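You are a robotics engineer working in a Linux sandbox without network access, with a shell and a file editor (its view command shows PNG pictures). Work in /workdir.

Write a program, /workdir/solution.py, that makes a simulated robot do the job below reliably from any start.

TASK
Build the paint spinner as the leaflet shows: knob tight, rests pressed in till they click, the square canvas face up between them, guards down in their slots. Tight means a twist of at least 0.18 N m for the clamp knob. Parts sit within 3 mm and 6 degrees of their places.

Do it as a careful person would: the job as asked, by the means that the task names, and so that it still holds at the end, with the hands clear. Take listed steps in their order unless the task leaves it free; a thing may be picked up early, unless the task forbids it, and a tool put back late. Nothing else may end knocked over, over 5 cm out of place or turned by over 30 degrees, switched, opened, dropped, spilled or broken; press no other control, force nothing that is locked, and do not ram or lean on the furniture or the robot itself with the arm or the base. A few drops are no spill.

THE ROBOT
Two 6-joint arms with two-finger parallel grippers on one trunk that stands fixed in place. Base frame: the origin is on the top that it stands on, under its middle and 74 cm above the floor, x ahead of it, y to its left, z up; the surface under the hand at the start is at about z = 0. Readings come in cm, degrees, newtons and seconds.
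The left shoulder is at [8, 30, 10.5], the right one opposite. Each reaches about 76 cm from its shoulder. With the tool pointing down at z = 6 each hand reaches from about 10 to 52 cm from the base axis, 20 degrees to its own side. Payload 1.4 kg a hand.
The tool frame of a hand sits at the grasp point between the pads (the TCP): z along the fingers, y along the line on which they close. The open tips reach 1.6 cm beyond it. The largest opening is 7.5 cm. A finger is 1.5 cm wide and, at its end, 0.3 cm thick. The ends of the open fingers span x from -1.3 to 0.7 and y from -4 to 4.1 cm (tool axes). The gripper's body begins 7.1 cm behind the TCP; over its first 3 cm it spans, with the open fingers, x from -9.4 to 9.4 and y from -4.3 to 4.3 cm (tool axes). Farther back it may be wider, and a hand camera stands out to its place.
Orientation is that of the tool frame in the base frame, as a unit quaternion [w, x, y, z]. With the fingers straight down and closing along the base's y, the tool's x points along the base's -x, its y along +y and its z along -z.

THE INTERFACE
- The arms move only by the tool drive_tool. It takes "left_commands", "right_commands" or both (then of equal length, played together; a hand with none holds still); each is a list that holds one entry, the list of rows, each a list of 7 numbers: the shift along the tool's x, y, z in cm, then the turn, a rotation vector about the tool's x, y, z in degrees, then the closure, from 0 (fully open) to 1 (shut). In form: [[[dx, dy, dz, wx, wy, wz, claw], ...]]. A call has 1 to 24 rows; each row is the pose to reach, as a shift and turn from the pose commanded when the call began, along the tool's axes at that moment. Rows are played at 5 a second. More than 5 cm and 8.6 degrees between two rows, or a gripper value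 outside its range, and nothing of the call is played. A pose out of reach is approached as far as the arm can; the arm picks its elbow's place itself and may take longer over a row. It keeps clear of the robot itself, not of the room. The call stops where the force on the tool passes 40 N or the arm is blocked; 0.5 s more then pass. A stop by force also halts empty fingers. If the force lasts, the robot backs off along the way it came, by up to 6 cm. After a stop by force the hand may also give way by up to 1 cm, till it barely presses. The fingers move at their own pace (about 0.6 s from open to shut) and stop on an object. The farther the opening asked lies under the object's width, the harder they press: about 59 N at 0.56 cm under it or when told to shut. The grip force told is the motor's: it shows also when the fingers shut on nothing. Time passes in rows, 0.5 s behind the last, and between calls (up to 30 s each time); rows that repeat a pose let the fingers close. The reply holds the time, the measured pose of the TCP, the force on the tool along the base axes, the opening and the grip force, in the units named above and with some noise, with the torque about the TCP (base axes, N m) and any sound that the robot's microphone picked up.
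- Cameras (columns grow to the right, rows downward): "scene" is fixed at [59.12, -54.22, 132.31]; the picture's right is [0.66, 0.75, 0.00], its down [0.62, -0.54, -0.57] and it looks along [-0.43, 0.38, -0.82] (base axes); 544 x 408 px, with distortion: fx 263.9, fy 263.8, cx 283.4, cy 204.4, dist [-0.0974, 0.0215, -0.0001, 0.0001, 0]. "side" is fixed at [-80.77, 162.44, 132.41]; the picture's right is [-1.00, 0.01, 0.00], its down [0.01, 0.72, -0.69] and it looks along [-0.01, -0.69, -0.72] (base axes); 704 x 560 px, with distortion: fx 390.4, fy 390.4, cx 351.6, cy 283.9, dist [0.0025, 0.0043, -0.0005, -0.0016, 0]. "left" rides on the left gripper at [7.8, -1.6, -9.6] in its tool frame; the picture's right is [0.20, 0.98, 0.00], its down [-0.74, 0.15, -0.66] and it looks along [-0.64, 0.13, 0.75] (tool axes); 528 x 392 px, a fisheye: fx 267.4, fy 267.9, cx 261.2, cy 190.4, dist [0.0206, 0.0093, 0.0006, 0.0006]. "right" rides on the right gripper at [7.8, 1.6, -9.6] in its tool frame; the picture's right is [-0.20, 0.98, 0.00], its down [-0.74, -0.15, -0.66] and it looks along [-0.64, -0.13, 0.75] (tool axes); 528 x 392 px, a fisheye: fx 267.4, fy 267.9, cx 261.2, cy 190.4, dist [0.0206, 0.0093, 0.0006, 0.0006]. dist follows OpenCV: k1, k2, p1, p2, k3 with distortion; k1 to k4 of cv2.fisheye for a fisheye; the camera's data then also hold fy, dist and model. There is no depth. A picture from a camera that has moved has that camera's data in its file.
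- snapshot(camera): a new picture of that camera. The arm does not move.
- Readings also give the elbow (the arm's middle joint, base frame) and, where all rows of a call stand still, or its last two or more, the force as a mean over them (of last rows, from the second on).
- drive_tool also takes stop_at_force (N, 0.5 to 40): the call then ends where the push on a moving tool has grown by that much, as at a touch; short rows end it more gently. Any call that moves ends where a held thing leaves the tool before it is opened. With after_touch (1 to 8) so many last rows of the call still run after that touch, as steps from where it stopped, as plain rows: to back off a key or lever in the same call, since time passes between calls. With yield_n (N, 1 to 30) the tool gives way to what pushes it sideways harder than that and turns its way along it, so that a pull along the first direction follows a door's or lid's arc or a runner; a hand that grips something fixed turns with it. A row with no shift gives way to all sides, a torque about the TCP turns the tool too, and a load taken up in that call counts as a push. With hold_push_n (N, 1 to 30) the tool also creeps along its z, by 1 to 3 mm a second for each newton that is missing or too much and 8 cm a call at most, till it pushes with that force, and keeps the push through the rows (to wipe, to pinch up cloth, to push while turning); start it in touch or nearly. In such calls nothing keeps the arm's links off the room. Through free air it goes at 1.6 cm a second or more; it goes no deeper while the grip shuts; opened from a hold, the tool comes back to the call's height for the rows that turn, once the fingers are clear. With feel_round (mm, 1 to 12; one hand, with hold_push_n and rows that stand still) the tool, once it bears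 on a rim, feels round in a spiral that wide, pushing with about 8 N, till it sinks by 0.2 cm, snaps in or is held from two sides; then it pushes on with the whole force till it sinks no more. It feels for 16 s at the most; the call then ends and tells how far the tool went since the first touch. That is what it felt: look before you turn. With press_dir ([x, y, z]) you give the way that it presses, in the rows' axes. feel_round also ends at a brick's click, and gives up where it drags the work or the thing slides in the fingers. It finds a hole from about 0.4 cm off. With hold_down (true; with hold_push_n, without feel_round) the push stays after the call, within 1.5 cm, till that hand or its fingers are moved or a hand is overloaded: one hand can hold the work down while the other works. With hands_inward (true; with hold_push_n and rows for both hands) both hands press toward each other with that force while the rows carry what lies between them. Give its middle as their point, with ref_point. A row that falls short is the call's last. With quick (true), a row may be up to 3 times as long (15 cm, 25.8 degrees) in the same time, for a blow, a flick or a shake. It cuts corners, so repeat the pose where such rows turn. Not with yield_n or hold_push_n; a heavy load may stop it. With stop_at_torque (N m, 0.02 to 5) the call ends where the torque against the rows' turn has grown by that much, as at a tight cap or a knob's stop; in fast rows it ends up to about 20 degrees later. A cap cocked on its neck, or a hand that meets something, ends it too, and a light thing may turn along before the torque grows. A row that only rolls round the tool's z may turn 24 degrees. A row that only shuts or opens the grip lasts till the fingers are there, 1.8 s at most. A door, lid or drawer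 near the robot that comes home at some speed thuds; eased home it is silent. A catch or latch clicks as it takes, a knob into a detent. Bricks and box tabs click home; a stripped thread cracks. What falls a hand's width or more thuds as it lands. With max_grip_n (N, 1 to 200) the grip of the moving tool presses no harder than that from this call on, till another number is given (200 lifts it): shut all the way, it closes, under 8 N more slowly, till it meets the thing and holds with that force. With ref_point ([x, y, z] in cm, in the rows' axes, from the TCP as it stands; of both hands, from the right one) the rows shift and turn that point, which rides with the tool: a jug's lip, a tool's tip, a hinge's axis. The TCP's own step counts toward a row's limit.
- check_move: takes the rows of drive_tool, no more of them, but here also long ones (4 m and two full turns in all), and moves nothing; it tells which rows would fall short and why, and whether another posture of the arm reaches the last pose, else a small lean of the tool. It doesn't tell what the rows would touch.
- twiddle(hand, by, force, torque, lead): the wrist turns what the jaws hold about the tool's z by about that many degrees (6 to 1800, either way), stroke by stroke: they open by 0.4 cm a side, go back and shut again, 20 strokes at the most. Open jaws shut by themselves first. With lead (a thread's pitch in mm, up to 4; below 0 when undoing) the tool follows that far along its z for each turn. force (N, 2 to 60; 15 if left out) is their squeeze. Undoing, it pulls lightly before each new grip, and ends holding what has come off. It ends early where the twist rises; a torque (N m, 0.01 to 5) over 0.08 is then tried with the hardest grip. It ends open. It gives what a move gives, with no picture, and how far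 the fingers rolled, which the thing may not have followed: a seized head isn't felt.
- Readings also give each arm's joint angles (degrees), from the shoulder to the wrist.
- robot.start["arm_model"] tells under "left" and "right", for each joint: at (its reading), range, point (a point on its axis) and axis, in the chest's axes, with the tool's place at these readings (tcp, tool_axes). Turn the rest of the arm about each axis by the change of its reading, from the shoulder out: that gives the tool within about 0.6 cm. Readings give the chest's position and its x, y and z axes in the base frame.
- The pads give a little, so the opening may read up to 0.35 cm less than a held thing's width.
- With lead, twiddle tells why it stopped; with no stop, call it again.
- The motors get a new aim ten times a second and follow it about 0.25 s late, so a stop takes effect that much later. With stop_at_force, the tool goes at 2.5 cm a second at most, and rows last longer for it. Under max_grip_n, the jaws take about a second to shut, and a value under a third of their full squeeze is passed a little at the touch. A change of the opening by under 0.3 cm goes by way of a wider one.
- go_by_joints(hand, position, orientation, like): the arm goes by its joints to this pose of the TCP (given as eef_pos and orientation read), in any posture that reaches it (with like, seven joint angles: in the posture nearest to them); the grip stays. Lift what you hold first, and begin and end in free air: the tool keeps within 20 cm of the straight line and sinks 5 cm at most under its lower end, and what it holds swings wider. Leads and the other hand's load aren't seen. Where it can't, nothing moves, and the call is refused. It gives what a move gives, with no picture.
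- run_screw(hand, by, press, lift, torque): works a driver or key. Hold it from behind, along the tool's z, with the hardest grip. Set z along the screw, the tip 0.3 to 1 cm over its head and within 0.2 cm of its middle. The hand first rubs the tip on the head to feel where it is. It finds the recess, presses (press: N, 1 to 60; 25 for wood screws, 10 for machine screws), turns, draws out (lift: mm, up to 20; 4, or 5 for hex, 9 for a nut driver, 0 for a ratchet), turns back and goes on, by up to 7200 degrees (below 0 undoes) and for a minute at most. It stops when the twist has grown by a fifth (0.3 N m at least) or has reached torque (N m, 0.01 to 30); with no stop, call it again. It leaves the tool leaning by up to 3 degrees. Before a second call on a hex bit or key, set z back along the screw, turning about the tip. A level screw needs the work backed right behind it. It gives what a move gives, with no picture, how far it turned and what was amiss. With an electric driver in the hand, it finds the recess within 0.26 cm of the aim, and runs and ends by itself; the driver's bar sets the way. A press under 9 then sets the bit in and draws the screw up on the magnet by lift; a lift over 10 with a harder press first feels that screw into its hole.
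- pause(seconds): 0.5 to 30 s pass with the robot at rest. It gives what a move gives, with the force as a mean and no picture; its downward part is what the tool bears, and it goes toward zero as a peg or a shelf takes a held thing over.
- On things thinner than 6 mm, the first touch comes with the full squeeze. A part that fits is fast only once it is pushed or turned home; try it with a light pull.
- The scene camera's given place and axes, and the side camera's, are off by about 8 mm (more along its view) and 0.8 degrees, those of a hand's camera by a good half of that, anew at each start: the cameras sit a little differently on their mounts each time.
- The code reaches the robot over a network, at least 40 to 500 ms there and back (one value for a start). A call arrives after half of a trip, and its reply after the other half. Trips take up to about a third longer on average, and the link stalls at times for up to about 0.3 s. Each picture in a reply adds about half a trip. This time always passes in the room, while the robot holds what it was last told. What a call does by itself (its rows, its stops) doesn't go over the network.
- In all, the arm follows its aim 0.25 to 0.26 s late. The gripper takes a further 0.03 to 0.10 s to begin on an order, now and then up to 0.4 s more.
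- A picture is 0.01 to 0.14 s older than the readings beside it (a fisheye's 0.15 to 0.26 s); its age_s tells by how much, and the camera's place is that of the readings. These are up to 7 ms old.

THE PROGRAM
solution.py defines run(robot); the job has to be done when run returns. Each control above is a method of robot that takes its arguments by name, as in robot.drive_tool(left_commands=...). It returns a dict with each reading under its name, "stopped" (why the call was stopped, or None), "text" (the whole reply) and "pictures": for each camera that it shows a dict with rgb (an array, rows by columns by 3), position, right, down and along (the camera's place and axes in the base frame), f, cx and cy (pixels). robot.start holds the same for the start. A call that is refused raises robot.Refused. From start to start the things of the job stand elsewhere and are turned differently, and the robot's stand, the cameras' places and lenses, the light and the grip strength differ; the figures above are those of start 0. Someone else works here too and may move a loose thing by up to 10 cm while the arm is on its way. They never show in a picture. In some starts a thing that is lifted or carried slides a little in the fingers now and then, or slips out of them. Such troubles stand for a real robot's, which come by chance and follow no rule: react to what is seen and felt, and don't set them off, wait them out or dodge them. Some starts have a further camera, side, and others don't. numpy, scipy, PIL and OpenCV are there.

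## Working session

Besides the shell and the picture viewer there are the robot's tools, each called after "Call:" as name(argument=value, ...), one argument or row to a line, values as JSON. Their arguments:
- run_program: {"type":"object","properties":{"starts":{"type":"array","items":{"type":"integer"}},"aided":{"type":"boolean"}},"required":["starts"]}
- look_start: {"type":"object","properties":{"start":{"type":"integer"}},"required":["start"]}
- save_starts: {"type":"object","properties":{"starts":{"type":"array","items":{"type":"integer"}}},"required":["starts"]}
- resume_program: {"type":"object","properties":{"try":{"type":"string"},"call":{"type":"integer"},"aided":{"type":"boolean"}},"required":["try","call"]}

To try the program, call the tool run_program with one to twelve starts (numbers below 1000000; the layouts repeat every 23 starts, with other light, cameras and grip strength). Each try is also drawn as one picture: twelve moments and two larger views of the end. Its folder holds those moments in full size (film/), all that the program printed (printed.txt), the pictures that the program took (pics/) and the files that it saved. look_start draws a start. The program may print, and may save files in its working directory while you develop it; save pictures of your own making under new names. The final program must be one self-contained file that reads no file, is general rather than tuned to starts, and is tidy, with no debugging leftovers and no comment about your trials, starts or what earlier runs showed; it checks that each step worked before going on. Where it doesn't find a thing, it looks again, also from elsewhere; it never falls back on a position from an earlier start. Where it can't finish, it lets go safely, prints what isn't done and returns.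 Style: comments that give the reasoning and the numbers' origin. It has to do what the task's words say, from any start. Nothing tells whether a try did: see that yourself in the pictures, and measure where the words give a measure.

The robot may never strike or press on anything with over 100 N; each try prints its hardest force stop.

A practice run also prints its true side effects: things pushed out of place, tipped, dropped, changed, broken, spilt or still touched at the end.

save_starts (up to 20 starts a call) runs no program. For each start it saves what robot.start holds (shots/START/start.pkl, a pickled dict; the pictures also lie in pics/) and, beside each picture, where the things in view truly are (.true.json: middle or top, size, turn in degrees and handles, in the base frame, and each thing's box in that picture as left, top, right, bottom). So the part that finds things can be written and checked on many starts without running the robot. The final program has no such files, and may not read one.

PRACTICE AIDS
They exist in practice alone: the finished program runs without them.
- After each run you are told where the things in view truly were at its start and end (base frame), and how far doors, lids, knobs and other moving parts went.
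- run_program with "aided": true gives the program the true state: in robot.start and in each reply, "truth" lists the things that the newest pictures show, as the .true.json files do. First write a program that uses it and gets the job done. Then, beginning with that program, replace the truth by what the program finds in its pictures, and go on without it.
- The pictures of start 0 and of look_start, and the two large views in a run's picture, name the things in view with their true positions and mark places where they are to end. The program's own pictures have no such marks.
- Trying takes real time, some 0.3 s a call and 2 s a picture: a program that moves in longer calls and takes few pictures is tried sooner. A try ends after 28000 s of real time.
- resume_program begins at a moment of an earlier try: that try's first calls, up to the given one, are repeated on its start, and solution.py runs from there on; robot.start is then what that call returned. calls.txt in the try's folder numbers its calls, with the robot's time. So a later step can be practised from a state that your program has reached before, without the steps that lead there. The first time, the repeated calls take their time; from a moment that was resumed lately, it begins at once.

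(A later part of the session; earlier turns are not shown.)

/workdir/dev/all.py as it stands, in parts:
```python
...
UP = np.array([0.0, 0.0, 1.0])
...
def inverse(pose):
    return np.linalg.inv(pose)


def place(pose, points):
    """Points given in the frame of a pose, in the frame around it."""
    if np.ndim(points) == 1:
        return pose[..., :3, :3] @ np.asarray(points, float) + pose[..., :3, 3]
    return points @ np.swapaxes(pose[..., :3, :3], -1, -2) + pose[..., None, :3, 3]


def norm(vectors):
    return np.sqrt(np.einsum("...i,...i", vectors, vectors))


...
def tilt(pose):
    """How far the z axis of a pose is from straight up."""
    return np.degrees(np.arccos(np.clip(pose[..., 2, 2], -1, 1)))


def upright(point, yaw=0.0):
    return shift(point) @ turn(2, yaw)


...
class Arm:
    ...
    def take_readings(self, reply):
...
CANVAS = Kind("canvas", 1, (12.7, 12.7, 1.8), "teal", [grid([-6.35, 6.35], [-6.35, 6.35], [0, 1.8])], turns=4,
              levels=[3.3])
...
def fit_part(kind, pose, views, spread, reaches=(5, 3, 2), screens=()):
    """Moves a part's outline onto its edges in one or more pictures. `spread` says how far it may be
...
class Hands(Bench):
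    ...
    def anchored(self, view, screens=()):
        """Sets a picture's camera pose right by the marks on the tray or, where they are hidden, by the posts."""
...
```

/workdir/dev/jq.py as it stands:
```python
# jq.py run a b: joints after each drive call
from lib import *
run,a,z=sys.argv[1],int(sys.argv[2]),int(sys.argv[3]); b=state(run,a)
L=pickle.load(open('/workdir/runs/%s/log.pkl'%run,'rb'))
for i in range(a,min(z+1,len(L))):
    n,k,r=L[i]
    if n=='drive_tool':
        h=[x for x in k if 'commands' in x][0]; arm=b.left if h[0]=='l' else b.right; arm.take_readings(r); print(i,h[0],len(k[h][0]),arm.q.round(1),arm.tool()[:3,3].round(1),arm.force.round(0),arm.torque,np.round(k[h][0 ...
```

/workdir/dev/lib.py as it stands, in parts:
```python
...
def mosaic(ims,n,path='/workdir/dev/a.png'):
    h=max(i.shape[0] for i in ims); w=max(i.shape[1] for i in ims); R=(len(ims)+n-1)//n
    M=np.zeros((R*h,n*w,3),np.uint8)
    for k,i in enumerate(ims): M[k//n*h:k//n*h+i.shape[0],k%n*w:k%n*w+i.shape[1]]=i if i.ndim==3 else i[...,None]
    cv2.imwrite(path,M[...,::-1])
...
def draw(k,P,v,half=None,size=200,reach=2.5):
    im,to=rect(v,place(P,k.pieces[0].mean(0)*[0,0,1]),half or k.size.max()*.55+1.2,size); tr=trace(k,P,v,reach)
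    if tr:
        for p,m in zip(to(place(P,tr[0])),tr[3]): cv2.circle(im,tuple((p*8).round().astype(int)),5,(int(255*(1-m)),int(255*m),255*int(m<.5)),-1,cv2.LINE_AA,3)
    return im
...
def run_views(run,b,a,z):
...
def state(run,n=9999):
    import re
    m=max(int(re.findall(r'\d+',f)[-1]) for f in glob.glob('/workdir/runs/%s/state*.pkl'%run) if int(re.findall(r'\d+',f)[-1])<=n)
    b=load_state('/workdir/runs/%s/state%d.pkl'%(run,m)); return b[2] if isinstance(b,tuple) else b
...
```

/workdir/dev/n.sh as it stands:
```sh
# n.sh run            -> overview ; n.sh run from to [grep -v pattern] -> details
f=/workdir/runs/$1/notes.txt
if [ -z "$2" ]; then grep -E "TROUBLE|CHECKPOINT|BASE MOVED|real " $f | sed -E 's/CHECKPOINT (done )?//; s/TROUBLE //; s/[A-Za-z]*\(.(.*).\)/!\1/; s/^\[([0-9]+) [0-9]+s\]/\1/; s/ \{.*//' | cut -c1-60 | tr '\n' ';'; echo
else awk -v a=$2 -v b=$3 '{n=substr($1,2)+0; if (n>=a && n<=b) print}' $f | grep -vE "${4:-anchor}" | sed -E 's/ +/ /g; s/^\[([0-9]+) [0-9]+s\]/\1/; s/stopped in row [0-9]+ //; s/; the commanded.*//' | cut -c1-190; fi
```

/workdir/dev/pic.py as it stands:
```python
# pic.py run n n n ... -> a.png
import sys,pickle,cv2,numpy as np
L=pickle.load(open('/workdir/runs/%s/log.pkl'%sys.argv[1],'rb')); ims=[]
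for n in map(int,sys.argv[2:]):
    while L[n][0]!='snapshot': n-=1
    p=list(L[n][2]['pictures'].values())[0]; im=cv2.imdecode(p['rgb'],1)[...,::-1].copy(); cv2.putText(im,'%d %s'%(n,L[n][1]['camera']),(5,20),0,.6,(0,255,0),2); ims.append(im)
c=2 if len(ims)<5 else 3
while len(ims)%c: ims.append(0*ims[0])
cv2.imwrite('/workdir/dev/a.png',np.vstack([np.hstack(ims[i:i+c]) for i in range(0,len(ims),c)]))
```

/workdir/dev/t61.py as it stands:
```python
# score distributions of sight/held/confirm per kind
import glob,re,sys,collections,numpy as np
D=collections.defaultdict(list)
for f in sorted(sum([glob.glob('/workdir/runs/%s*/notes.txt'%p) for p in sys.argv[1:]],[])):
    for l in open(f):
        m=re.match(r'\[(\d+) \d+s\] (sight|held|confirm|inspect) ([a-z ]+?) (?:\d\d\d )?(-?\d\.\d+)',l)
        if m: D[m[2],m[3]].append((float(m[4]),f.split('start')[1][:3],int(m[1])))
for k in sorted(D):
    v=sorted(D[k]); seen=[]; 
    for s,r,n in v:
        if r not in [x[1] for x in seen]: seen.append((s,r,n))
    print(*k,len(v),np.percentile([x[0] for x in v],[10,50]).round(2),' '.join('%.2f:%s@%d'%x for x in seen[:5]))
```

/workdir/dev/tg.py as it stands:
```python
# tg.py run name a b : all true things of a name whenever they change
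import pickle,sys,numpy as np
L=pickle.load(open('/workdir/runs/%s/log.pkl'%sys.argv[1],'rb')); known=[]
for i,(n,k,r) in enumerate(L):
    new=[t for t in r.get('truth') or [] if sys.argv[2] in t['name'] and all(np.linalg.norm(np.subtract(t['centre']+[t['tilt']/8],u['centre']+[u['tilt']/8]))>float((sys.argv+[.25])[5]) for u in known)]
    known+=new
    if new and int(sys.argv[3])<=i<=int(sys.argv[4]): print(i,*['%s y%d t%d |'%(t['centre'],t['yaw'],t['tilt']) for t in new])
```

```bash
cd /workdir/dev && sh n.sh 030_start175 640 684 XXX; sed -n '/^def state/,$p' lib.py; sed -n '/^def draw/,/^def [a-z]/p' lib.py; sed -n '/^def mosaic/,/^def [a-z]/p' lib.py; grep -h "leant on" ../runs/030*/notes.txt ../runs/029*/notes.txt | cut -c1-100
```

```text
640 anchor right 5 [-0.09 0.21 0.03]
641 anchor posts left 0 0.0
641 cross 0.85 (0.09 -0.08 6.45 t0.0 y-47.0) | ora 0.1,-0.2 z6.5 y-47 t0
641 lower 0.74 (0.09 -0.12 6.45 t0.0 y-138.4) | bla 0.1,-0.2 z6.5 y-138 t0
644 cross gripped right F1,0,0 M0.04 w3.15 | ora 0.0,-0.3 z6.3 y-47 t2
648 == canvas 104 right 6.77 [ 0.94 -0.25 -0.21] [-5.23 -3.34 0.96] 2.9 (0.02 -0.15 9.78 t5.0 y63.1)
651 sight canvas 0.76 [ 0.5 -0.67 -0.26]
656 sight canvas 0.71 [-0.19 0.39 -0.02]
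658 sight canvas 0.55 [ 0.36 -0.87 0.05]
663 sight canvas 0.59 [ 0.12 -0.2 -0.09]
665 gripped 1.76 [-0.34 0.23 0.23 -0.76 5.67 -1.47]
671 anchor right 5 [-0.01 0.13 -0.16]
672 anchor left 8 [-0.21 0.08 -0.2 ]
672 held canvas 0.55 [-0.59 0.34 0.06 1.26 -0.36 -5.56] (-0.80 -0.80 13.32 t5.2 y57.6) | can -1.6,-0.3 z12.7 y-32 t5
672 cross 0.78 (0.08 -0.07 6.47 t0.2 y-27.5) | ora 0.1,-0.1 z6.5 y-27 t0
672 lower 0.44 (0.08 -0.09 6.46 t0.0 y-119.3) | bla 0.1,-0.1 z6.5 y-119 t0
677 anchor posts right 0.07 0.56
678 anchor left 6 [-0.19 0.09 -0.15]
678 held canvas 0.59 [-0.09 0.18 -0.09 -0.18 0.09 -0.65] (-0.14 0.03 11.38 t6.1 y61.8) | can -0.8,0.5 z10.6 y-27 t6
680 slide -0.15 (-0.01 -0.08 9.94 t5.0 y62.8) F0,1,1 M0.06 w1.76 | can -0.6,0.3 z9.6 y-26 t4
683 text: the right forearm leant on something, up to 4 N
684 anchor posts right 0 0.0
def state(run,n=9999):
    import re
    m=max(int(re.findall(r'\d+',f)[-1]) for f in glob.glob('/workdir/runs/%s/state*.pkl'%run) if int(re.findall(r'\d+',f)[-1])<=n)
    b=load_state('/workdir/runs/%s/state%d.pkl'%(run,m)); return b[2] if isinstance(b,tuple) else b
def gfits(pat='*'):
    "held-guard holds; c['looks'] entries get views/screens by load_look"
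    for f in sorted(glob.glob('/workdir/dev/gfits/%s.pkl'%pat)):
        yield from pickle.load(open(f,'rb'))
_ST=None
def load_look(c,k):
    global _ST
    if _ST is None: _ST=_R(); _ST.start=pickle.load(open('/workdir/shots/3/start.pkl','rb'))
    V=[]
    for d in k['views']:
        a=Arm(_ST,d['hand'],{}); a.q,a.width,a.errors,a.colour_cast=d['q'],d['width'],d['errors'],d['cast']
        v=View(dict(rgb=cv2.imdecode(d['png'],1),f=d['focal'][0],fy=d['focal'][1],cx=d['centre'][0],cy=d['centre'][1],dist=d['lens'][3::-1]),a,d['q']); v.pose,v.doubt=d['pose'],d['doubt']; V.append(v)
    return V,[Solid(*s) for s in k['screens']]+[V[0].arm]
def draw(k,P,v,half=None,size=200,reach=2.5):
    im,to=rect(v,place(P,k.pieces[0].mean(0)*[0,0,1]),half or k.size.max()*.55+1.2,size); tr=trace(k,P,v,reach)
    if tr:
        for p,m in zip(to(place(P,tr[0])),tr[3]): cv2.circle(im,tuple((p*8).round().astype(int)),5,(int(255*(1-m)),int(255*m),255*int(m<.5)),-1,cv2.LINE_AA,3)
    return im
def wire(im,to,S,col=(0,255,0)):
def mosaic(ims,n,path='/workdir/dev/a.png'):
    h=max(i.shape[0] for i in ims); w=max(i.shape[1] for i in ims); R=(len(ims)+n-1)//n
    M=np.zeros((R*h,n*w,3),np.uint8)
    for k,i in enumerate(ims): M[k//n*h:k//n*h+i.shape[0],k%n*w:k%n*w+i.shape[1]]=i if i.ndim==3 else i[...,None]
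    cv2.imwrite(path,M[...,::-1])
def crop(v,p,half,size,img=None):
[683 1494s] text: the right forearm leant on something, up to 4 N
```

```bash
cd /workdir/dev && sed -n '/^def run_views/,/^def [a-z]/p' lib.py; sed -n '/^def true_pose/,/^def [a-z]/p' lib.py;  python3 pic.py 030_start175 651 656 663 671 672 678
```

```text
def run_views(run,b,a,z):
    "views of a run's log (calls a..z) rebuilt with the arms of state b; no replay"
    L=pickle.load(open('/workdir/runs/%s/log.pkl'%run,'rb')); V={}; w={}
    for i,(n,k,r) in enumerate(L[:z+1]):
        for h in SIDE: w[h]=r.get(h+'_grip_width',w.get(h))
        if n=='snapshot' and i>=a:
            arm=b.left if k['camera']=='left' else b.right; p=r['pictures'][arm.hand]; p=dict(p,rgb=cv2.imdecode(p['rgb'],1)); keep=arm.width; arm.width=w[arm.hand]
            V[i]=v=arm.view_of(p,joints_of(arm.hand,pose_of_picture(p)@inverse(arm.read_mount))); v.n=i; v.truth=r.get('truth'); arm.width=keep
    return V
def state(run,n=9999):
def true_pose(D,k,t): return D['W']@upright(t['centre'],t['yaw'])@shift(-k.middle-UP*{'hub':1.3,'rest':.15}.get(k.name,0))
def draw(k,P,v,half=None,size=200,reach=2.5):
```

View /workdir/dev/a.png

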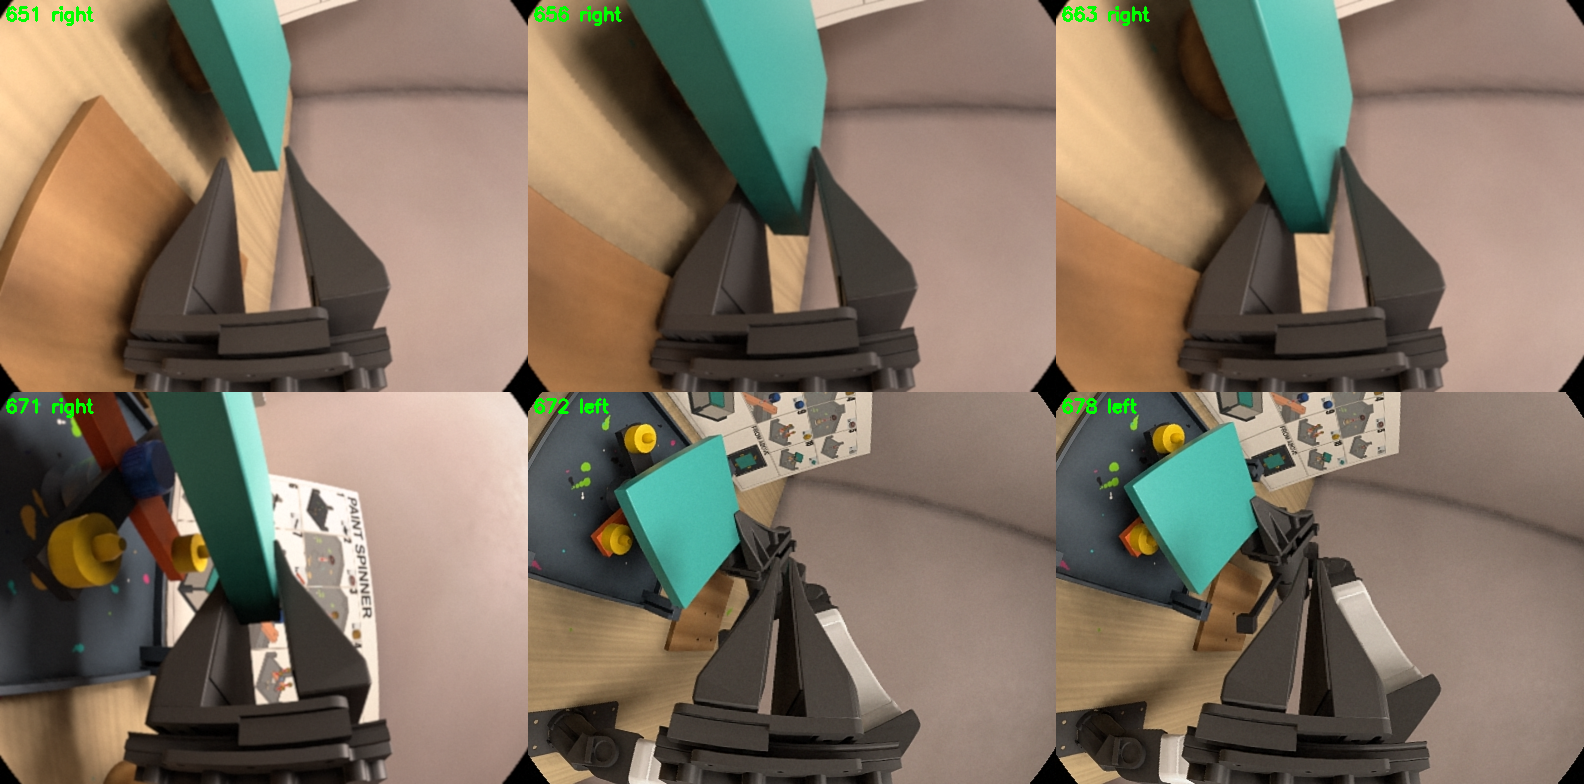

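```bash
cd /workdir/dev && grep -n "def tell" -A14 harness.py; grep -n "def rel" -A5 harness.py; cat > t67.py <<'EOF'
exec(open('lib.py').read())
def note(*a): pass
import lib; lib.note=note
run='030_start175'; b=state(run,660); V=run_views(run,b,670,679)
L=pickle.load(open('/workdir/runs/%s/log.pkl'%run,'rb'))
ims=[]
for i,j in ((671,672),(677,678)):
    r=[x[2] for x in L[:i] if x[0]=='drive_tool'][-1]
    for a in b.arms: a.take_readings(r)
    vs=[b.anchored(V[i]),b.anchored(V[j])]
    T={t['name']:t for t in V[j].truth}; tb=T['spinner base']; W=b.base@inverse(upright([*tb['centre'][:2],0],tb['yaw']+90)); t=T['square canvas']; c=place(W,np.array(t['centre'])); print('true',place(inverse(b.base),c).round(2),t['yaw'],t['tilt'],[v.doubt for v in vs],place(inverse(b.base),vs[1].eye).round())
    S=[s for n,s in b.solids.items() if n.startswith(('post','rim'))]+[b.right]
    P0=b.base@upright(place(inverse(b.base),c)-.9*UP,60)
    for name,use in (('watcher',vs[1:]),('both',vs)):
        P,sc=fit_part(CANVAS,P0 if name=='watcher' else P,use,[1,1,1,5,5,5],(12,8,5,3,2),S); print(name,place(inverse(b.base)@P,CANVAS.middle).round(2),round(tilt(P),1),round(sc,2))
        ims+=[draw(CANVAS,P,v,None,330) for v in vs]
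mosaic(ims,4)
EOF
python3 t67.py
```

```text
52:def tell(*kinds):
53-    if 'spinner base' not in REC.truth: return ''
54-    tb=REC.truth['spinner base'][-1]; B=inverse(upright([*tb['centre'][:2],0],tb['yaw']+90)); out=''
55-    for kind in kinds:
56-      for t in REC.last_truth:
57-        p=place(B,np.array(t['centre']))
58-        if t['name']==TN[kind.name] and norm(p[:2])<15: out+=' | %s %.1f,%.1f z%s y%d t%d'%(kind.name[:3],*p[:2],t['foot_top_z'][0],wrap(t['yaw']-tb['yaw']-90),t['tilt'])
59-    return out
60-def rel(b,P): return '(%.2f %.2f %.2f t%.1f y%.1f)'%(*untwist(inverse(b.base)@P)[:3],tilt(P),heading((inverse(b.base)@P)[:3,0]))
61-def sense(arm): return 'F%d,%d,%d M%.2f w%.2f'%(*arm.force.round(0),arm.reply[arm.hand+'_wrist_torque'][2],arm.width)
62-_run = run
63-def run(robot):
64-    global REC, _NOTES
65-    live = not hasattr(type(robot), 'is_replay')
66-    if live: _NOTES = open('notes.txt', 'w')
60:def rel(b,P): return '(%.2f %.2f %.2f t%.1f y%.1f)'%(*untwist(inverse(b.base)@P)[:3],tilt(P),heading((inverse(b.base)@P)[:3,0]))
61-def sense(arm): return 'F%d,%d,%d M%.2f w%.2f'%(*arm.force.round(0),arm.reply[arm.hand+'_wrist_torque'][2],arm.width)
62-_run = run
63-def run(robot):
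64-    global REC, _NOTES
65-    live = not hasattr(type(robot), 'is_replay')
true [-1.59 -0.33 14.2 ] -33.0 5 [0.04, 0.04] [-9. 20. 31.]
watcher [-1.58 -0.91 13.83] 3.5 0.8
both [-1.65 -0.72 14.03] 3.4 0.68
true [-0.81  0.49 12.3 ] -28.0 6 [0.22, 0.04] [-9. 19. 31.]
watcher [-0.77  0.36 12.18] 6.0 0.75
both [-0.78  0.43 12.23] 6.3 0.75
```

View /workdir/dev/a.png

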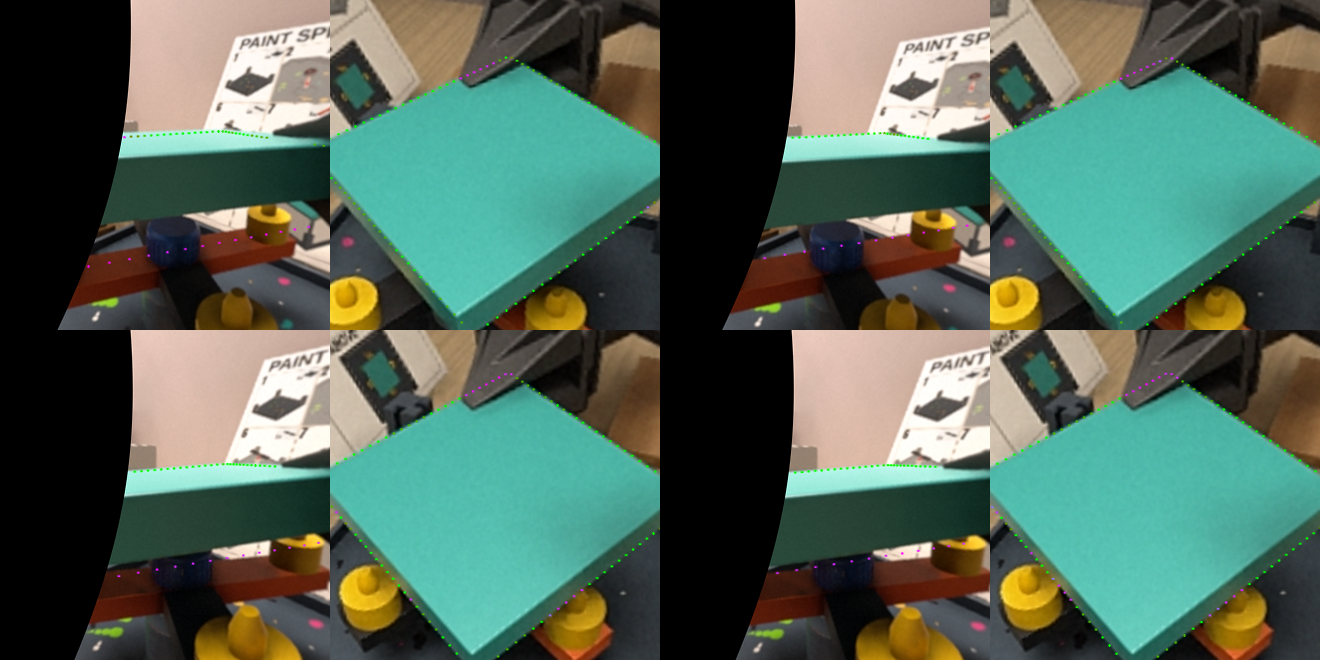

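```bash
cd /workdir/dev && cat > t68.py <<'EOF'
import glob,re
for r in ('022','023','024','025','028','029','030'):
  out=[]
  for f in sorted(glob.glob('/workdir/runs/%s*/notes.txt'%r)):
    lifts=0; cur=''; ev=[]; t0=0
    for l in open(f):
        m=re.match(r'\[(\d+) (\d+)s\] (.*)',l)
        if not m: continue
        t=m[3]
        if t.startswith('== '): cur=t.split()[1]
        if t.startswith('gripped'): lifts+=1; t0=int(m[2])
        if 'TROUBLE' in t and ('left the tool' in t or 'slipped' in t): ev.append('%s#%d+%ds'%(cur,lifts,int(m[2])-t0))
    out.append('%s(%d)%s'%(f.split('start')[1].split('/')[0],lifts,':'+','.join(ev) if ev else ''))
  print(r,*out)
EOF
python3 t68.py; sh n.sh 030_start177 655 690; python3 tg.py 030_start177 'square canvas' 660 700 | head -20
```

```text
022 23(0) 24(1) 25(10) 26(3) 27(4) 28(5) 29(11) 30(10):bearing#1+5s 32(2) 33(4) 39(0) 44(3)
023 31(3) 36(1) 39(4) 41(3) 42(4) 46(3) 47(1) 48(4) 51(6):black#5+3s 53(4):guard#2+3s 56(3)
024 69(1):bearing#1+13s 70(18) 71(0) 75(6):bearing#1+5s 76(0) 78(7):bearing#3+6s 79(8):bearing#1+5s 80(8) 82(3) 87(7) 88(13):rest#8+6s 91(4):hub#4+5s
025 101(8) 102(16) 103(11) 104(17) 105(3) 107(16) 113(5) 92(15):bearing#3+3s 94(10) 95(11) 96(7) 99(14)
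028 116(17) 117(17) 118(16) 120(16) 123(14) 126(16) 128(3) 129(12) 131(12):canvas#12+47s 132(0) 135(20) 137(17):guard#16+2s
029 138(0) 142(16) 143(16) 146(16) 147(20):guard#19+3s,guard#20+3s 149(12) 151(12):rest#12+5s 152(16) 154(12) 155(17) 159(16) 160(8)
030 161(17) 167(17):rest#9+3s 168(0) 170(17) 172(5) 174(17) 175(12) 177(11):canvas#11+160s 179(17):orange#6+10s 180(3) 183(17)
661 canvas 0.15 0.06 0.05 0.14
661 canvas 0.15* 0.06 0.05 0.14
668 inspect canvas 155 0.08 [ 62.86 -77.92 4.2 ] 0.01
668 canvas 0.06 0.03 0.03 0.05
676 stopped: (right hand): the held thing left the tool
676 TROUBLE Lost('(right hand): the held thing left the tool
676 canvas 0.05 0.07 0.04 0.24*
685 inspect canvas 166 0.02 [55.17 -3.65 4.2 ] 0.0
685 canvas 0.07 0.04 0.36* 0.28
660 [42.9, -63.1, 10.8] y-160 t77 |
662 [62.7, -67.8, 10.6] y-156 t36 |
664 [57.6, -70.3, 7.7] y37 t109 |
665 [58.7, -72.5, 9.8] y82 t135 |
667 [56.6, -70.0, 6.4] y89 t123 |
669 [36.2, -43.3, 14.3] y91 t95 |
671 [48.5, -12.8, 21.9] y122 t112 |
673 [36.8, -70.5, 11.0] y102 t72 |
676 [25.5, -71.8, 1.0] y81 t180 |
```

```bash
cd /workdir/dev && python3 jq.py 030_start177 646 661 | cut -c1-170; python3 tg.py 030_start177 'square canvas' 645 661; sh n.sh 030_start177 640 655
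```

```text
646 r 14 [-66.5  26.5 141.9 -61.9 -52.4  75.9] [ 35.5 -58.2   5.1] [ 0. -0.  2.] [0.08 0.02 0.  ] [  8.7 -25.2 -13.3  25.2  -6.7  41.8]
648 r 13 [-60.5  34.2 131.4 -61.2 -48.3  78.1] [ 40.5 -59.9   4.2] [-2.  2.  2.] [-0.06 -0.03  0.04] [-0.5  0.   5.3  0.1  1.9  0.9]
649 r 5 [-60.7  34.2 131.2 -60.4 -48.2  78.1] [ 40.5 -60.1   4. ] [-3.  2.  3.] [-0.1   0.24 -0.1 ] [-0.1 -0.5  0.   1.2 -0.4  1.2]
650 r 5 [-60.6  34.2 131.1 -60.1 -48.   78.1] [ 40.5 -60.1   4. ] [ 1. -1.  1.] [-0.12  0.09  0.07] [ 0.  -0.3 -0.   0.8  0.   0.8]
651 r 5 [-60.8  34.2 130.9 -59.5 -48.2  78.2] [ 40.4 -60.2   4. ] [-1.  1.  4.] [-0.17  0.28 -0.07] [ 0.1 -0.4 -0.   1.   0.2  1.1]
653 r 2 [-60.8  34.2 130.9 -59.4 -48.2  78.2] [ 40.4 -60.1   4. ] [ 0. -0.  3.] [-0.19  0.25  0.03] [ 0. -0.  0. -0.  0.  0.]
654 r 9 [-65.   29.2 136.7 -55.8 -51.8  75.5] [ 36.9 -59.1   4.1] [ 2. -2. -2.] [-0.04 -0.01 -0.04] [ 0.2  0.1 -3.7 -0.1  0.6 -1. ]
655 r 11 [-65.1  18.8 134.4 -42.1 -51.7  75.1] [ 37.  -59.2   9. ] [ 1.  0. -3.] [-0.01 -0.02 -0.02] [ 0.   5.  -1.  -0.2 -0.  -0.2]
656 r 16 [-51.6  35.1  38.4  71.4 -17.8  87.5] [ 44.4 -63.5  25.7] [-3.  4. -3.] [-0.05  0.01  0.06] [ -2.9  18.3   5.4  36.  -17.5  25.3]
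658 r 8 [-48.8  19.8  72.7  43.4  -7.5 111.5] [ 45.  -64.9  23.3] [ 3. -4.  1.] [0.05 0.1  0.05] [ -1.2   0.3   1.8 -11.5  -6.8  19.5]
660 r 8 [-54.7  20.5  69.3  67.3  -3.5 104.9] [ 36.  -63.3  19.1] [-2.  4. -4.] [-0.02 -0.02 -0.03] [ -8.5  -6.1  -2.   18.9 -14.   -0.3]
651 [46.2, -55.4, 4.3] y-87 t2 |
654 [46.5, -56.4, 4.3] y-115 t2 |
655 [46.7, -56.3, 5.2] y-114 t22 |
656 [52.4, -62.0, 19.0] y-136 t62 |
658 [53.9, -66.3, 17.3] y-158 t59 |
660 [42.9, -63.1, 10.8] y-160 t77 |
640 cross gripped right F0,0,0 M0.01 w3.16 | ora 0.0,-0.3 z6.2 y124 t2
644 == canvas 104 right 8.0 [ 0.94 -0.25 -0.21] [-5.23 -3.34 0.96] 2.9 (-0.12 -0.15 9.78 t5.0 y54.4)
647 sight canvas 0.7 [ 0.28 -0.64 -0.12]
652 sight canvas 0.73 [ 4.17 -1.3 -0.53]
652 TROUBLE Lost('the canvas is no longer where it was') 
```

```bash
cd /workdir/dev && sh n.sh 030_start172 305 346; sh n.sh 030_start180 185 290 | cut -c1-150; python3 tg.py 030_start180 'spinner hub' 180 290; python3 pic.py 030_start172 323 325; cp a.png b.png; python3 pic.py 030_start180 240 242; python3 -c "
import cv2,numpy as np
cv2.imwrite('a.png',np.vstack([cv2.imread('b.png'),cv2.imread('a.png')]))"
```

```text
309 cross 0.81 (0.10 -0.07 6.43 t0.1 y-15.1) | bla 0.1,0.0 z6.5 y166 t0
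309 confirm black arm 113 0.81 (0.10 -0.07 6.42 t0.2 y-15.1) | bla 0.1,0.0 z6.5 y166 t0
309 CHECKPOINT done black arm
309 == orange arm 112 right 0.36 [ 0. 0. -1.] [2.79 0. 1.85] 4.8 (0.10 -0.07 6.45 t0.0 y74.9)
312 sight orange arm 0.06 [0.07 0.59 0. ]
312 TROUBLE Lost('the orange arm is no longer where it was') 
322 orange arm 0.93*
322 == orange arm 127 right 9.62 [-0.59 0. -0.81] [7.09 0. 1.96] 3.2 (0.10 -0.07 6.45 t0.0 y-105.1)
325 sight orange arm 0.88 [0.07 0.25 0.31]
326 text: right hand out of reach, approached as far as the arm can: row 3 (row 3: the arm would meet the robot's body; short by 0.8 cm and 0.0 degrees)
327 TROUBLE OutOfReach('the right arm would meet the robot') 
330 TROUBLE Trouble('no hand can take the orange arm') 
338 inspect orange arm 127 0.93 [ 9.57 -27.07 0.61] 0.03
338 == orange arm 127 right 18.48 [-0.59 0. -0.81] [7.09 0. 1.96] 3.2 (0.10 -0.07 6.45 t0.0 y-105.1)
341 sight orange arm 0.88 [0.23 0.14 0.3 ]
342 text: right hand out of reach, approached as far as the arm can: row 2 (row 2: the arm would meet the robot's body; short by 0.5 cm and 0.0 degrees)
343 TROUBLE OutOfReach('the right arm would meet the robot') 
346 TROUBLE Trouble('no hand can take the orange arm') 
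185 held bearing 0.95 [-0.02 0.01 0.1 0.62 -4.97 0.01] (-0.15 -0.12 5.23 t4.7 y30.3) | bea -0.3,-0.2 z5.3 y-135 t4 | bea 0.0,-0.1 z2.5 y26 t0
186 stopped: (right hand): it sank and bears again, or is held from two sides
186 text: the right tool went since the first touch: [0.13, 0.06, -0.71]
186 felt -0.65 F0,0,8 M0.03 w2.42 | bea -0.2,-0.2 z4.4 y-134 t27 | bea 0.1,0.0 z2.5 y26 t0
187 slide -0.35 (0.02 -0.03 4.54 t6.3 y29.9) F2,1,8 M-0.03 w2.42 | bea -0.2,-0.2 z4.4 y-134 t27 | bea 0.1,0.0 z2.5 y26 t0
192 confirm bearing 124 0.46 (-0.28 -0.22 4.79 t3.3 y30.0) | bea -0.2,-0.2 z4.4 y-134 t26 | bea 0.1,0.0 z2.5 y26 t0
192 CHECKPOINT done upper bearing
192 == hub 114 left 0.64 [ 0.12 -0.6 -0.79] [0.05 0.64 5.38] 0.1 None
195 sight hub 0.5 [ 0.31 -0.63 0.11]
199 sight hub 0.49 [-0.59 -0.03 0.25]
202 sight hub 0.56 [-0.46 -0.3 0.06]
204 text: left hand out of reach, approached as far as the arm can: row 1 (row 1: the arm would meet the other arm; short by 0.5 cm and 1.0 degrees)
205 TROUBLE OutOfReach('the left arm would meet the robot') 
218 inspect hub 114 0.68 [ 13.44 -28.89 1.8 ] 0.02
218 == hub 114 left 3.35 [ 0.05 -0.77 -0.63] [0.24 1.01 5.13] 0.1 None
222 sight hub 0.45 [-0.08 -0.16 0.2 ]
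226 sight hub 0.51 [-0.26 -0.22 0.23]
228 sight hub 0.58 [-0.02 -0.54 0. ]
230 sight hub 0.63 [-0.19 -0.4 -0.01]
231 drag F0,3,4 M-0.01 w0.00 [ 13.35 -29.04 5.33] [[12.8, -30.3, 3.1]]
232 drag F-1,1,6 M0.05 w0.00 [ 17.1 -25.07 1.64] [[12.7, -30.4, 3.1]]
242 inspect hub 114 0.54 [ 12.76 -30.28 1.81] 0.02
242 TROUBLE Trouble('no hand can take the hub') 
251 inspect hub 114 0.71 [ 12.74 -30.16 1.8 ] 0.02
251 == hub 114 left 4.1 [-0.08 -0.84 -0.54] [0.43 1.09 5.01] 0.1 None
254 sight hub 0.4 [ 0.02 -0.58 0.12]
259 sight hub 0.4 [-0.52 -0.19 0.19]
261 sight hub 0.56 [-0.23 -0.45 0.07]
262 text: left hand out of reach, approached as far as the arm can: row 3 (row 3: the arm would meet the other arm; short by 0.3 cm and 0.0 degrees)
263 TROUBLE OutOfReach('the left arm would meet the robot') 
275 inspect hub 114 0.72 [ 12.16 -31. 1.81] 0.01
275 TROUBLE Trouble('no hand can take the hub') 
283 inspect hub 114 0.59 [ 12.25 -31.01 1.81] 0.02
283 TROUBLE Trouble('no hand can take the hub') 
290 inspect hub 114 0.69 [ 12.24 -30.92 1.81] 0.02
290 TROUBLE Trouble('no hand can take the hub') 
290 Traceback (most recent call last):
290 real 805 cpu 120 {'drive_tool': 392, 'snapshot': 117}
196 [14.0, -28.8, 3.1] y174 t0 |
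201 [13.7, -28.9, 3.1] y174 t0 |
203 [13.3, -29.1, 3.1] y174 t0 |
223 [13.1, -29.4, 3.1] y173 t0 |
229 [12.9, -30.0, 3.1] y172 t0 |
231 [12.8, -30.3, 3.1] y172 t0 |
255 [12.4, -31.0, 3.1] y171 t0 |
260 [12.1, -31.2, 3.1] y171 t0 |
```

View /workdir/dev/a.png

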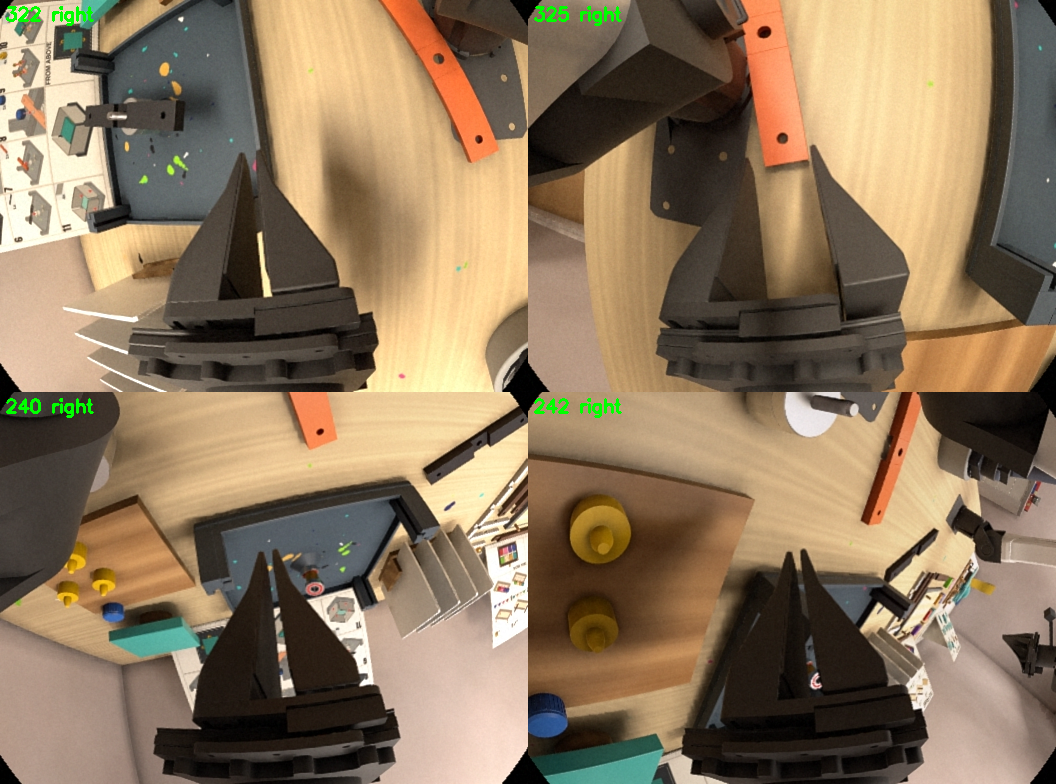

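```bash
cd /workdir/dev && cat tg.py; cat > t69.py <<'EOF'
import glob,re,pickle,numpy as np,sys
for f in sorted(glob.glob('/workdir/runs/02[4589]*/notes.txt')+glob.glob('/workdir/runs/03*/notes.txt')):
    txt=open(f).read()
    ev=[(int(m[1]),m[2]) for m in re.finditer(r"\[(\d+) \d+s\] TROUBLE Lost\('the ([a-z ]+) is no longer",txt) if m[2] not in('guard','canvas')]+[(int(m[1]),'base') for m in re.finditer(r"\[(\d+) \d+s\] BASE MOVED",txt)][:1]
    if not ev: continue
    L=pickle.load(open(f.replace('notes.txt','log.pkl'),'rb'))
    for n,k in ev[:2]:
        key={'orange arm':'orange','black arm':'black','base':'spinner base'}.get(k,k)
        seen=lambda a,b:[np.array(t['centre']+[t['yaw']]) for x in L[a:b] for t in (x[2].get('truth') or []) if key in t['name']]
        A,B=seen(0,70),seen(n,n+14); d=[min(((b-a) for a in A),key=lambda v:np.linalg.norm(v[:3])) for b in B]
        print(f.split('/')[3],n,k,max(d,key=lambda v:np.linalg.norm(v[:3])).round(1) if d else None)
EOF
python3 t69.py
```

```text
# tg.py run name a b : all true things of a name whenever they change
import pickle,sys,numpy as np
L=pickle.load(open('/workdir/runs/%s/log.pkl'%sys.argv[1],'rb')); known=[]
for i,(n,k,r) in enumerate(L):
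    new=[t for t in r.get('truth') or [] if sys.argv[2] in t['name'] and all(np.linalg.norm(np.subtract(t['centre']+[t['tilt']/8],u['centre']+[u['tilt']/8]))>float((sys.argv+[.25])[5]) for u in known)]
    known+=new
    if new and int(sys.argv[3])<=i<=int(sys.argv[4]): print(i,*['%s y%d t%d |'%(t['centre'],t['yaw'],t['tilt']) for t in new])
024_start75 318 orange arm [-8.4  3.6  0.  -1. ]
024_start80 415 orange arm [  3.7  -1.2   0.  -27. ]
025_start101 328 knob [ -6.3  26.5   1.3 203. ]
025_start101 355 knob [ -6.3  26.5   1.3 203. ]
025_start104 305 orange arm [ 0.1 -1.2  0.   0. ]
025_start94 105 bearing [ 3.2 -5.4  0.   0. ]
025_start96 471 knob [   4.5   31.6    6.4 -162. ]
028_start116 140 spacer [0. 0. 0. 0.]
028_start120 177 hub [-9.3  1.1  0.   1. ]
028_start123 169 bearing [ 21.2   1.    1.7 -68. ]
028_start126 718 base [ 1.  -0.3  0.   5. ]
028_start128 204 bearing [20.8 -0.2  1.3 -1. ]
029_start149 486 base [0. 0. 0. 0.]
029_start151 142 spacer [  2.8  -4.5   0.  -26. ]
029_start152 259 orange arm [ 7.2 -0.2  0.   2. ]
029_start159 226 black arm [-0.7 -2.9  0.   0. ]
030_start161 164 base [-2.9 -0.7  0.   1. ]
030_start170 267 orange arm [-5.7 -2.2  0.   3. ]
030_start172 312 orange arm [-6.2 -3.7  0.   0. ]
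```

```bash
cd /workdir/dev && sh n.sh 030_start180 165 185 XXX | cut -c1-150; python3 t61.py 028 029 030 | grep -E "confirm|held"; grep -h "felt" ../runs/0{28,29,30}*/notes.txt | grep -v "res " | awk '{print $9}' | sort | uniq -c
```

```text
165 inspect bearing 124 0.93 [ 14.57 -51.89 0.41] 0.01
165 == bearing 124 right 0.1 [ 0.21 0. -0.98] [-0.31 0. 1.82] 4.8 (0.00 0.00 4.70 t0.0 y30.0)
168 sight bearing 0.93 [ 0.1 -0.16 0.26]
170 sight bearing 0.92 [ 0.06 0.03 -0. ]
171 gripped 2.42 [ 0.03 -0.12 -0.05 0.03 -0.09 -0.14]
175 anchor right 14 [-0.01 0.15 0.01]
176 anchor left 12 [-0.1 -0.15 -0.08]
176 held bearing 0.99 [ 0.06 -0.01 0.05 -0.85 -0.75 -0. ] (-0.14 -0.10 8.19 t1.5 y30.0) | bea -0.3,-0.2 z8.3 y-135 t1 | bea 0.0,-0.1 z2.5 y26 t0
178 anchor right 16 [0.06 0.08 0. ]
179 anchor left 12 [-0.12 -0.14 -0.07]
179 held bearing 0.97 [ 0.03 -0.02 -0.02 -0.67 0.05 0. ] (-0.06 0.01 5.90 t1.0 y30.1) | bea -0.2,-0.1 z6.1 y-135 t1 | bea 0.0,-0.1 z2.5 y26 t0
183 slide 0.25 (-0.16 -0.11 5.07 t0.4 y30.2) F1,1,9 M-0.05 w2.42 | bea -0.3,-0.2 z5.3 y-135 t4 | bea 0.0,-0.1 z2.5 y26 t0
184 anchor right 15 [ 0.03 0.09 -0.03]
185 anchor left 12 [-0.1 -0.13 -0.07]
185 held bearing 0.95 [-0.02 0.01 0.1 0.62 -4.97 0.01] (-0.15 -0.12 5.23 t4.7 y30.3) | bea -0.3,-0.2 z5.3 y-135 t4 | bea 0.0,-0.1 z2.5 y26 t0
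confirm bearing 66 [0.46 0.6 ] 0.32:126@210 0.38:149@201 0.41:175@132 0.42:172@237 0.44:137@192
confirm black arm 30 [0.68 0.78] 0.63:152@255 0.65:123@272 0.66:151@390 0.68:170@264 0.69:142@280
confirm canvas 29 [0.67 0.76] 0.21:131@653 0.62:129@616 0.67:123@589 0.67:161@662 0.69:142@596
confirm guard 87 [0.4  0.55] 0.28:183@827 0.29:152@833 0.33:116@810 0.33:142@814 0.38:146@827
confirm hub 30 [0.56 0.59] 0.53:120@211 0.55:131@230 0.55:155@214 0.56:118@244 0.56:146@212
confirm knob 38 [0.41 0.66] 0.35:155@478 0.39:146@378 0.41:129@370 0.41:142@389 0.41:183@415
confirm orange arm 32 [0.82 0.88] 0.67:131@297 0.75:170@321 0.81:155@359 0.82:151@417 0.83:149@300
confirm rest 111 [0.8  0.92] 0.50:147@496 0.63:170@595 0.72:152@546 0.73:154@570 0.78:129@517
confirm spacer 32 [0.35 0.44] 0.33:118@160 0.33:128@189 0.34:174@265 0.35:137@162 0.39:154@157
held bearing 189 [0.58 0.8 ] 0.40:177@199 0.42:126@191 0.46:149@182 0.47:159@170 0.49:146@170
held black arm 100 [0.52 0.68] 0.19:142@265 0.38:116@297 0.50:118@288 0.50:155@252 0.52:123@257
held canvas 50 [0.61 0.77] 0.44:129@604 0.55:175@672 0.58:123@577 0.63:174@819 0.65:135@740
held guard 485 [0.38 0.56] 0.19:123@643 0.23:126@721 0.27:137@756 0.27:161@782 0.29:142@617
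held hub 90 [0.51 0.59] 0.44:154@208 0.44:177@239 0.47:120@205 0.48:116@279 0.49:118@238
held knob 105 [0.62 0.74] 0.38:160@417 0.48:147@332 0.53:123@315 0.60:137@315 0.61:170@373
held orange arm 128 [0.34 0.9 ] 0.16:160@280 0.73:131@280 0.78:126@304 0.78:159@300 0.81:170@310
held rest 267 [0.69 0.94] 0.50:129@496 0.51:154@657 0.52:147@470 0.53:161@485 0.56:170@523
held spacer 96 [0.69 0.89] 0.47:118@148 0.56:159@141 0.61:151@195 0.61:175@165 0.63:174@251
     13 bea
      9 bla
      1 hub
     15 kno
     30 ora
      6 spa
```

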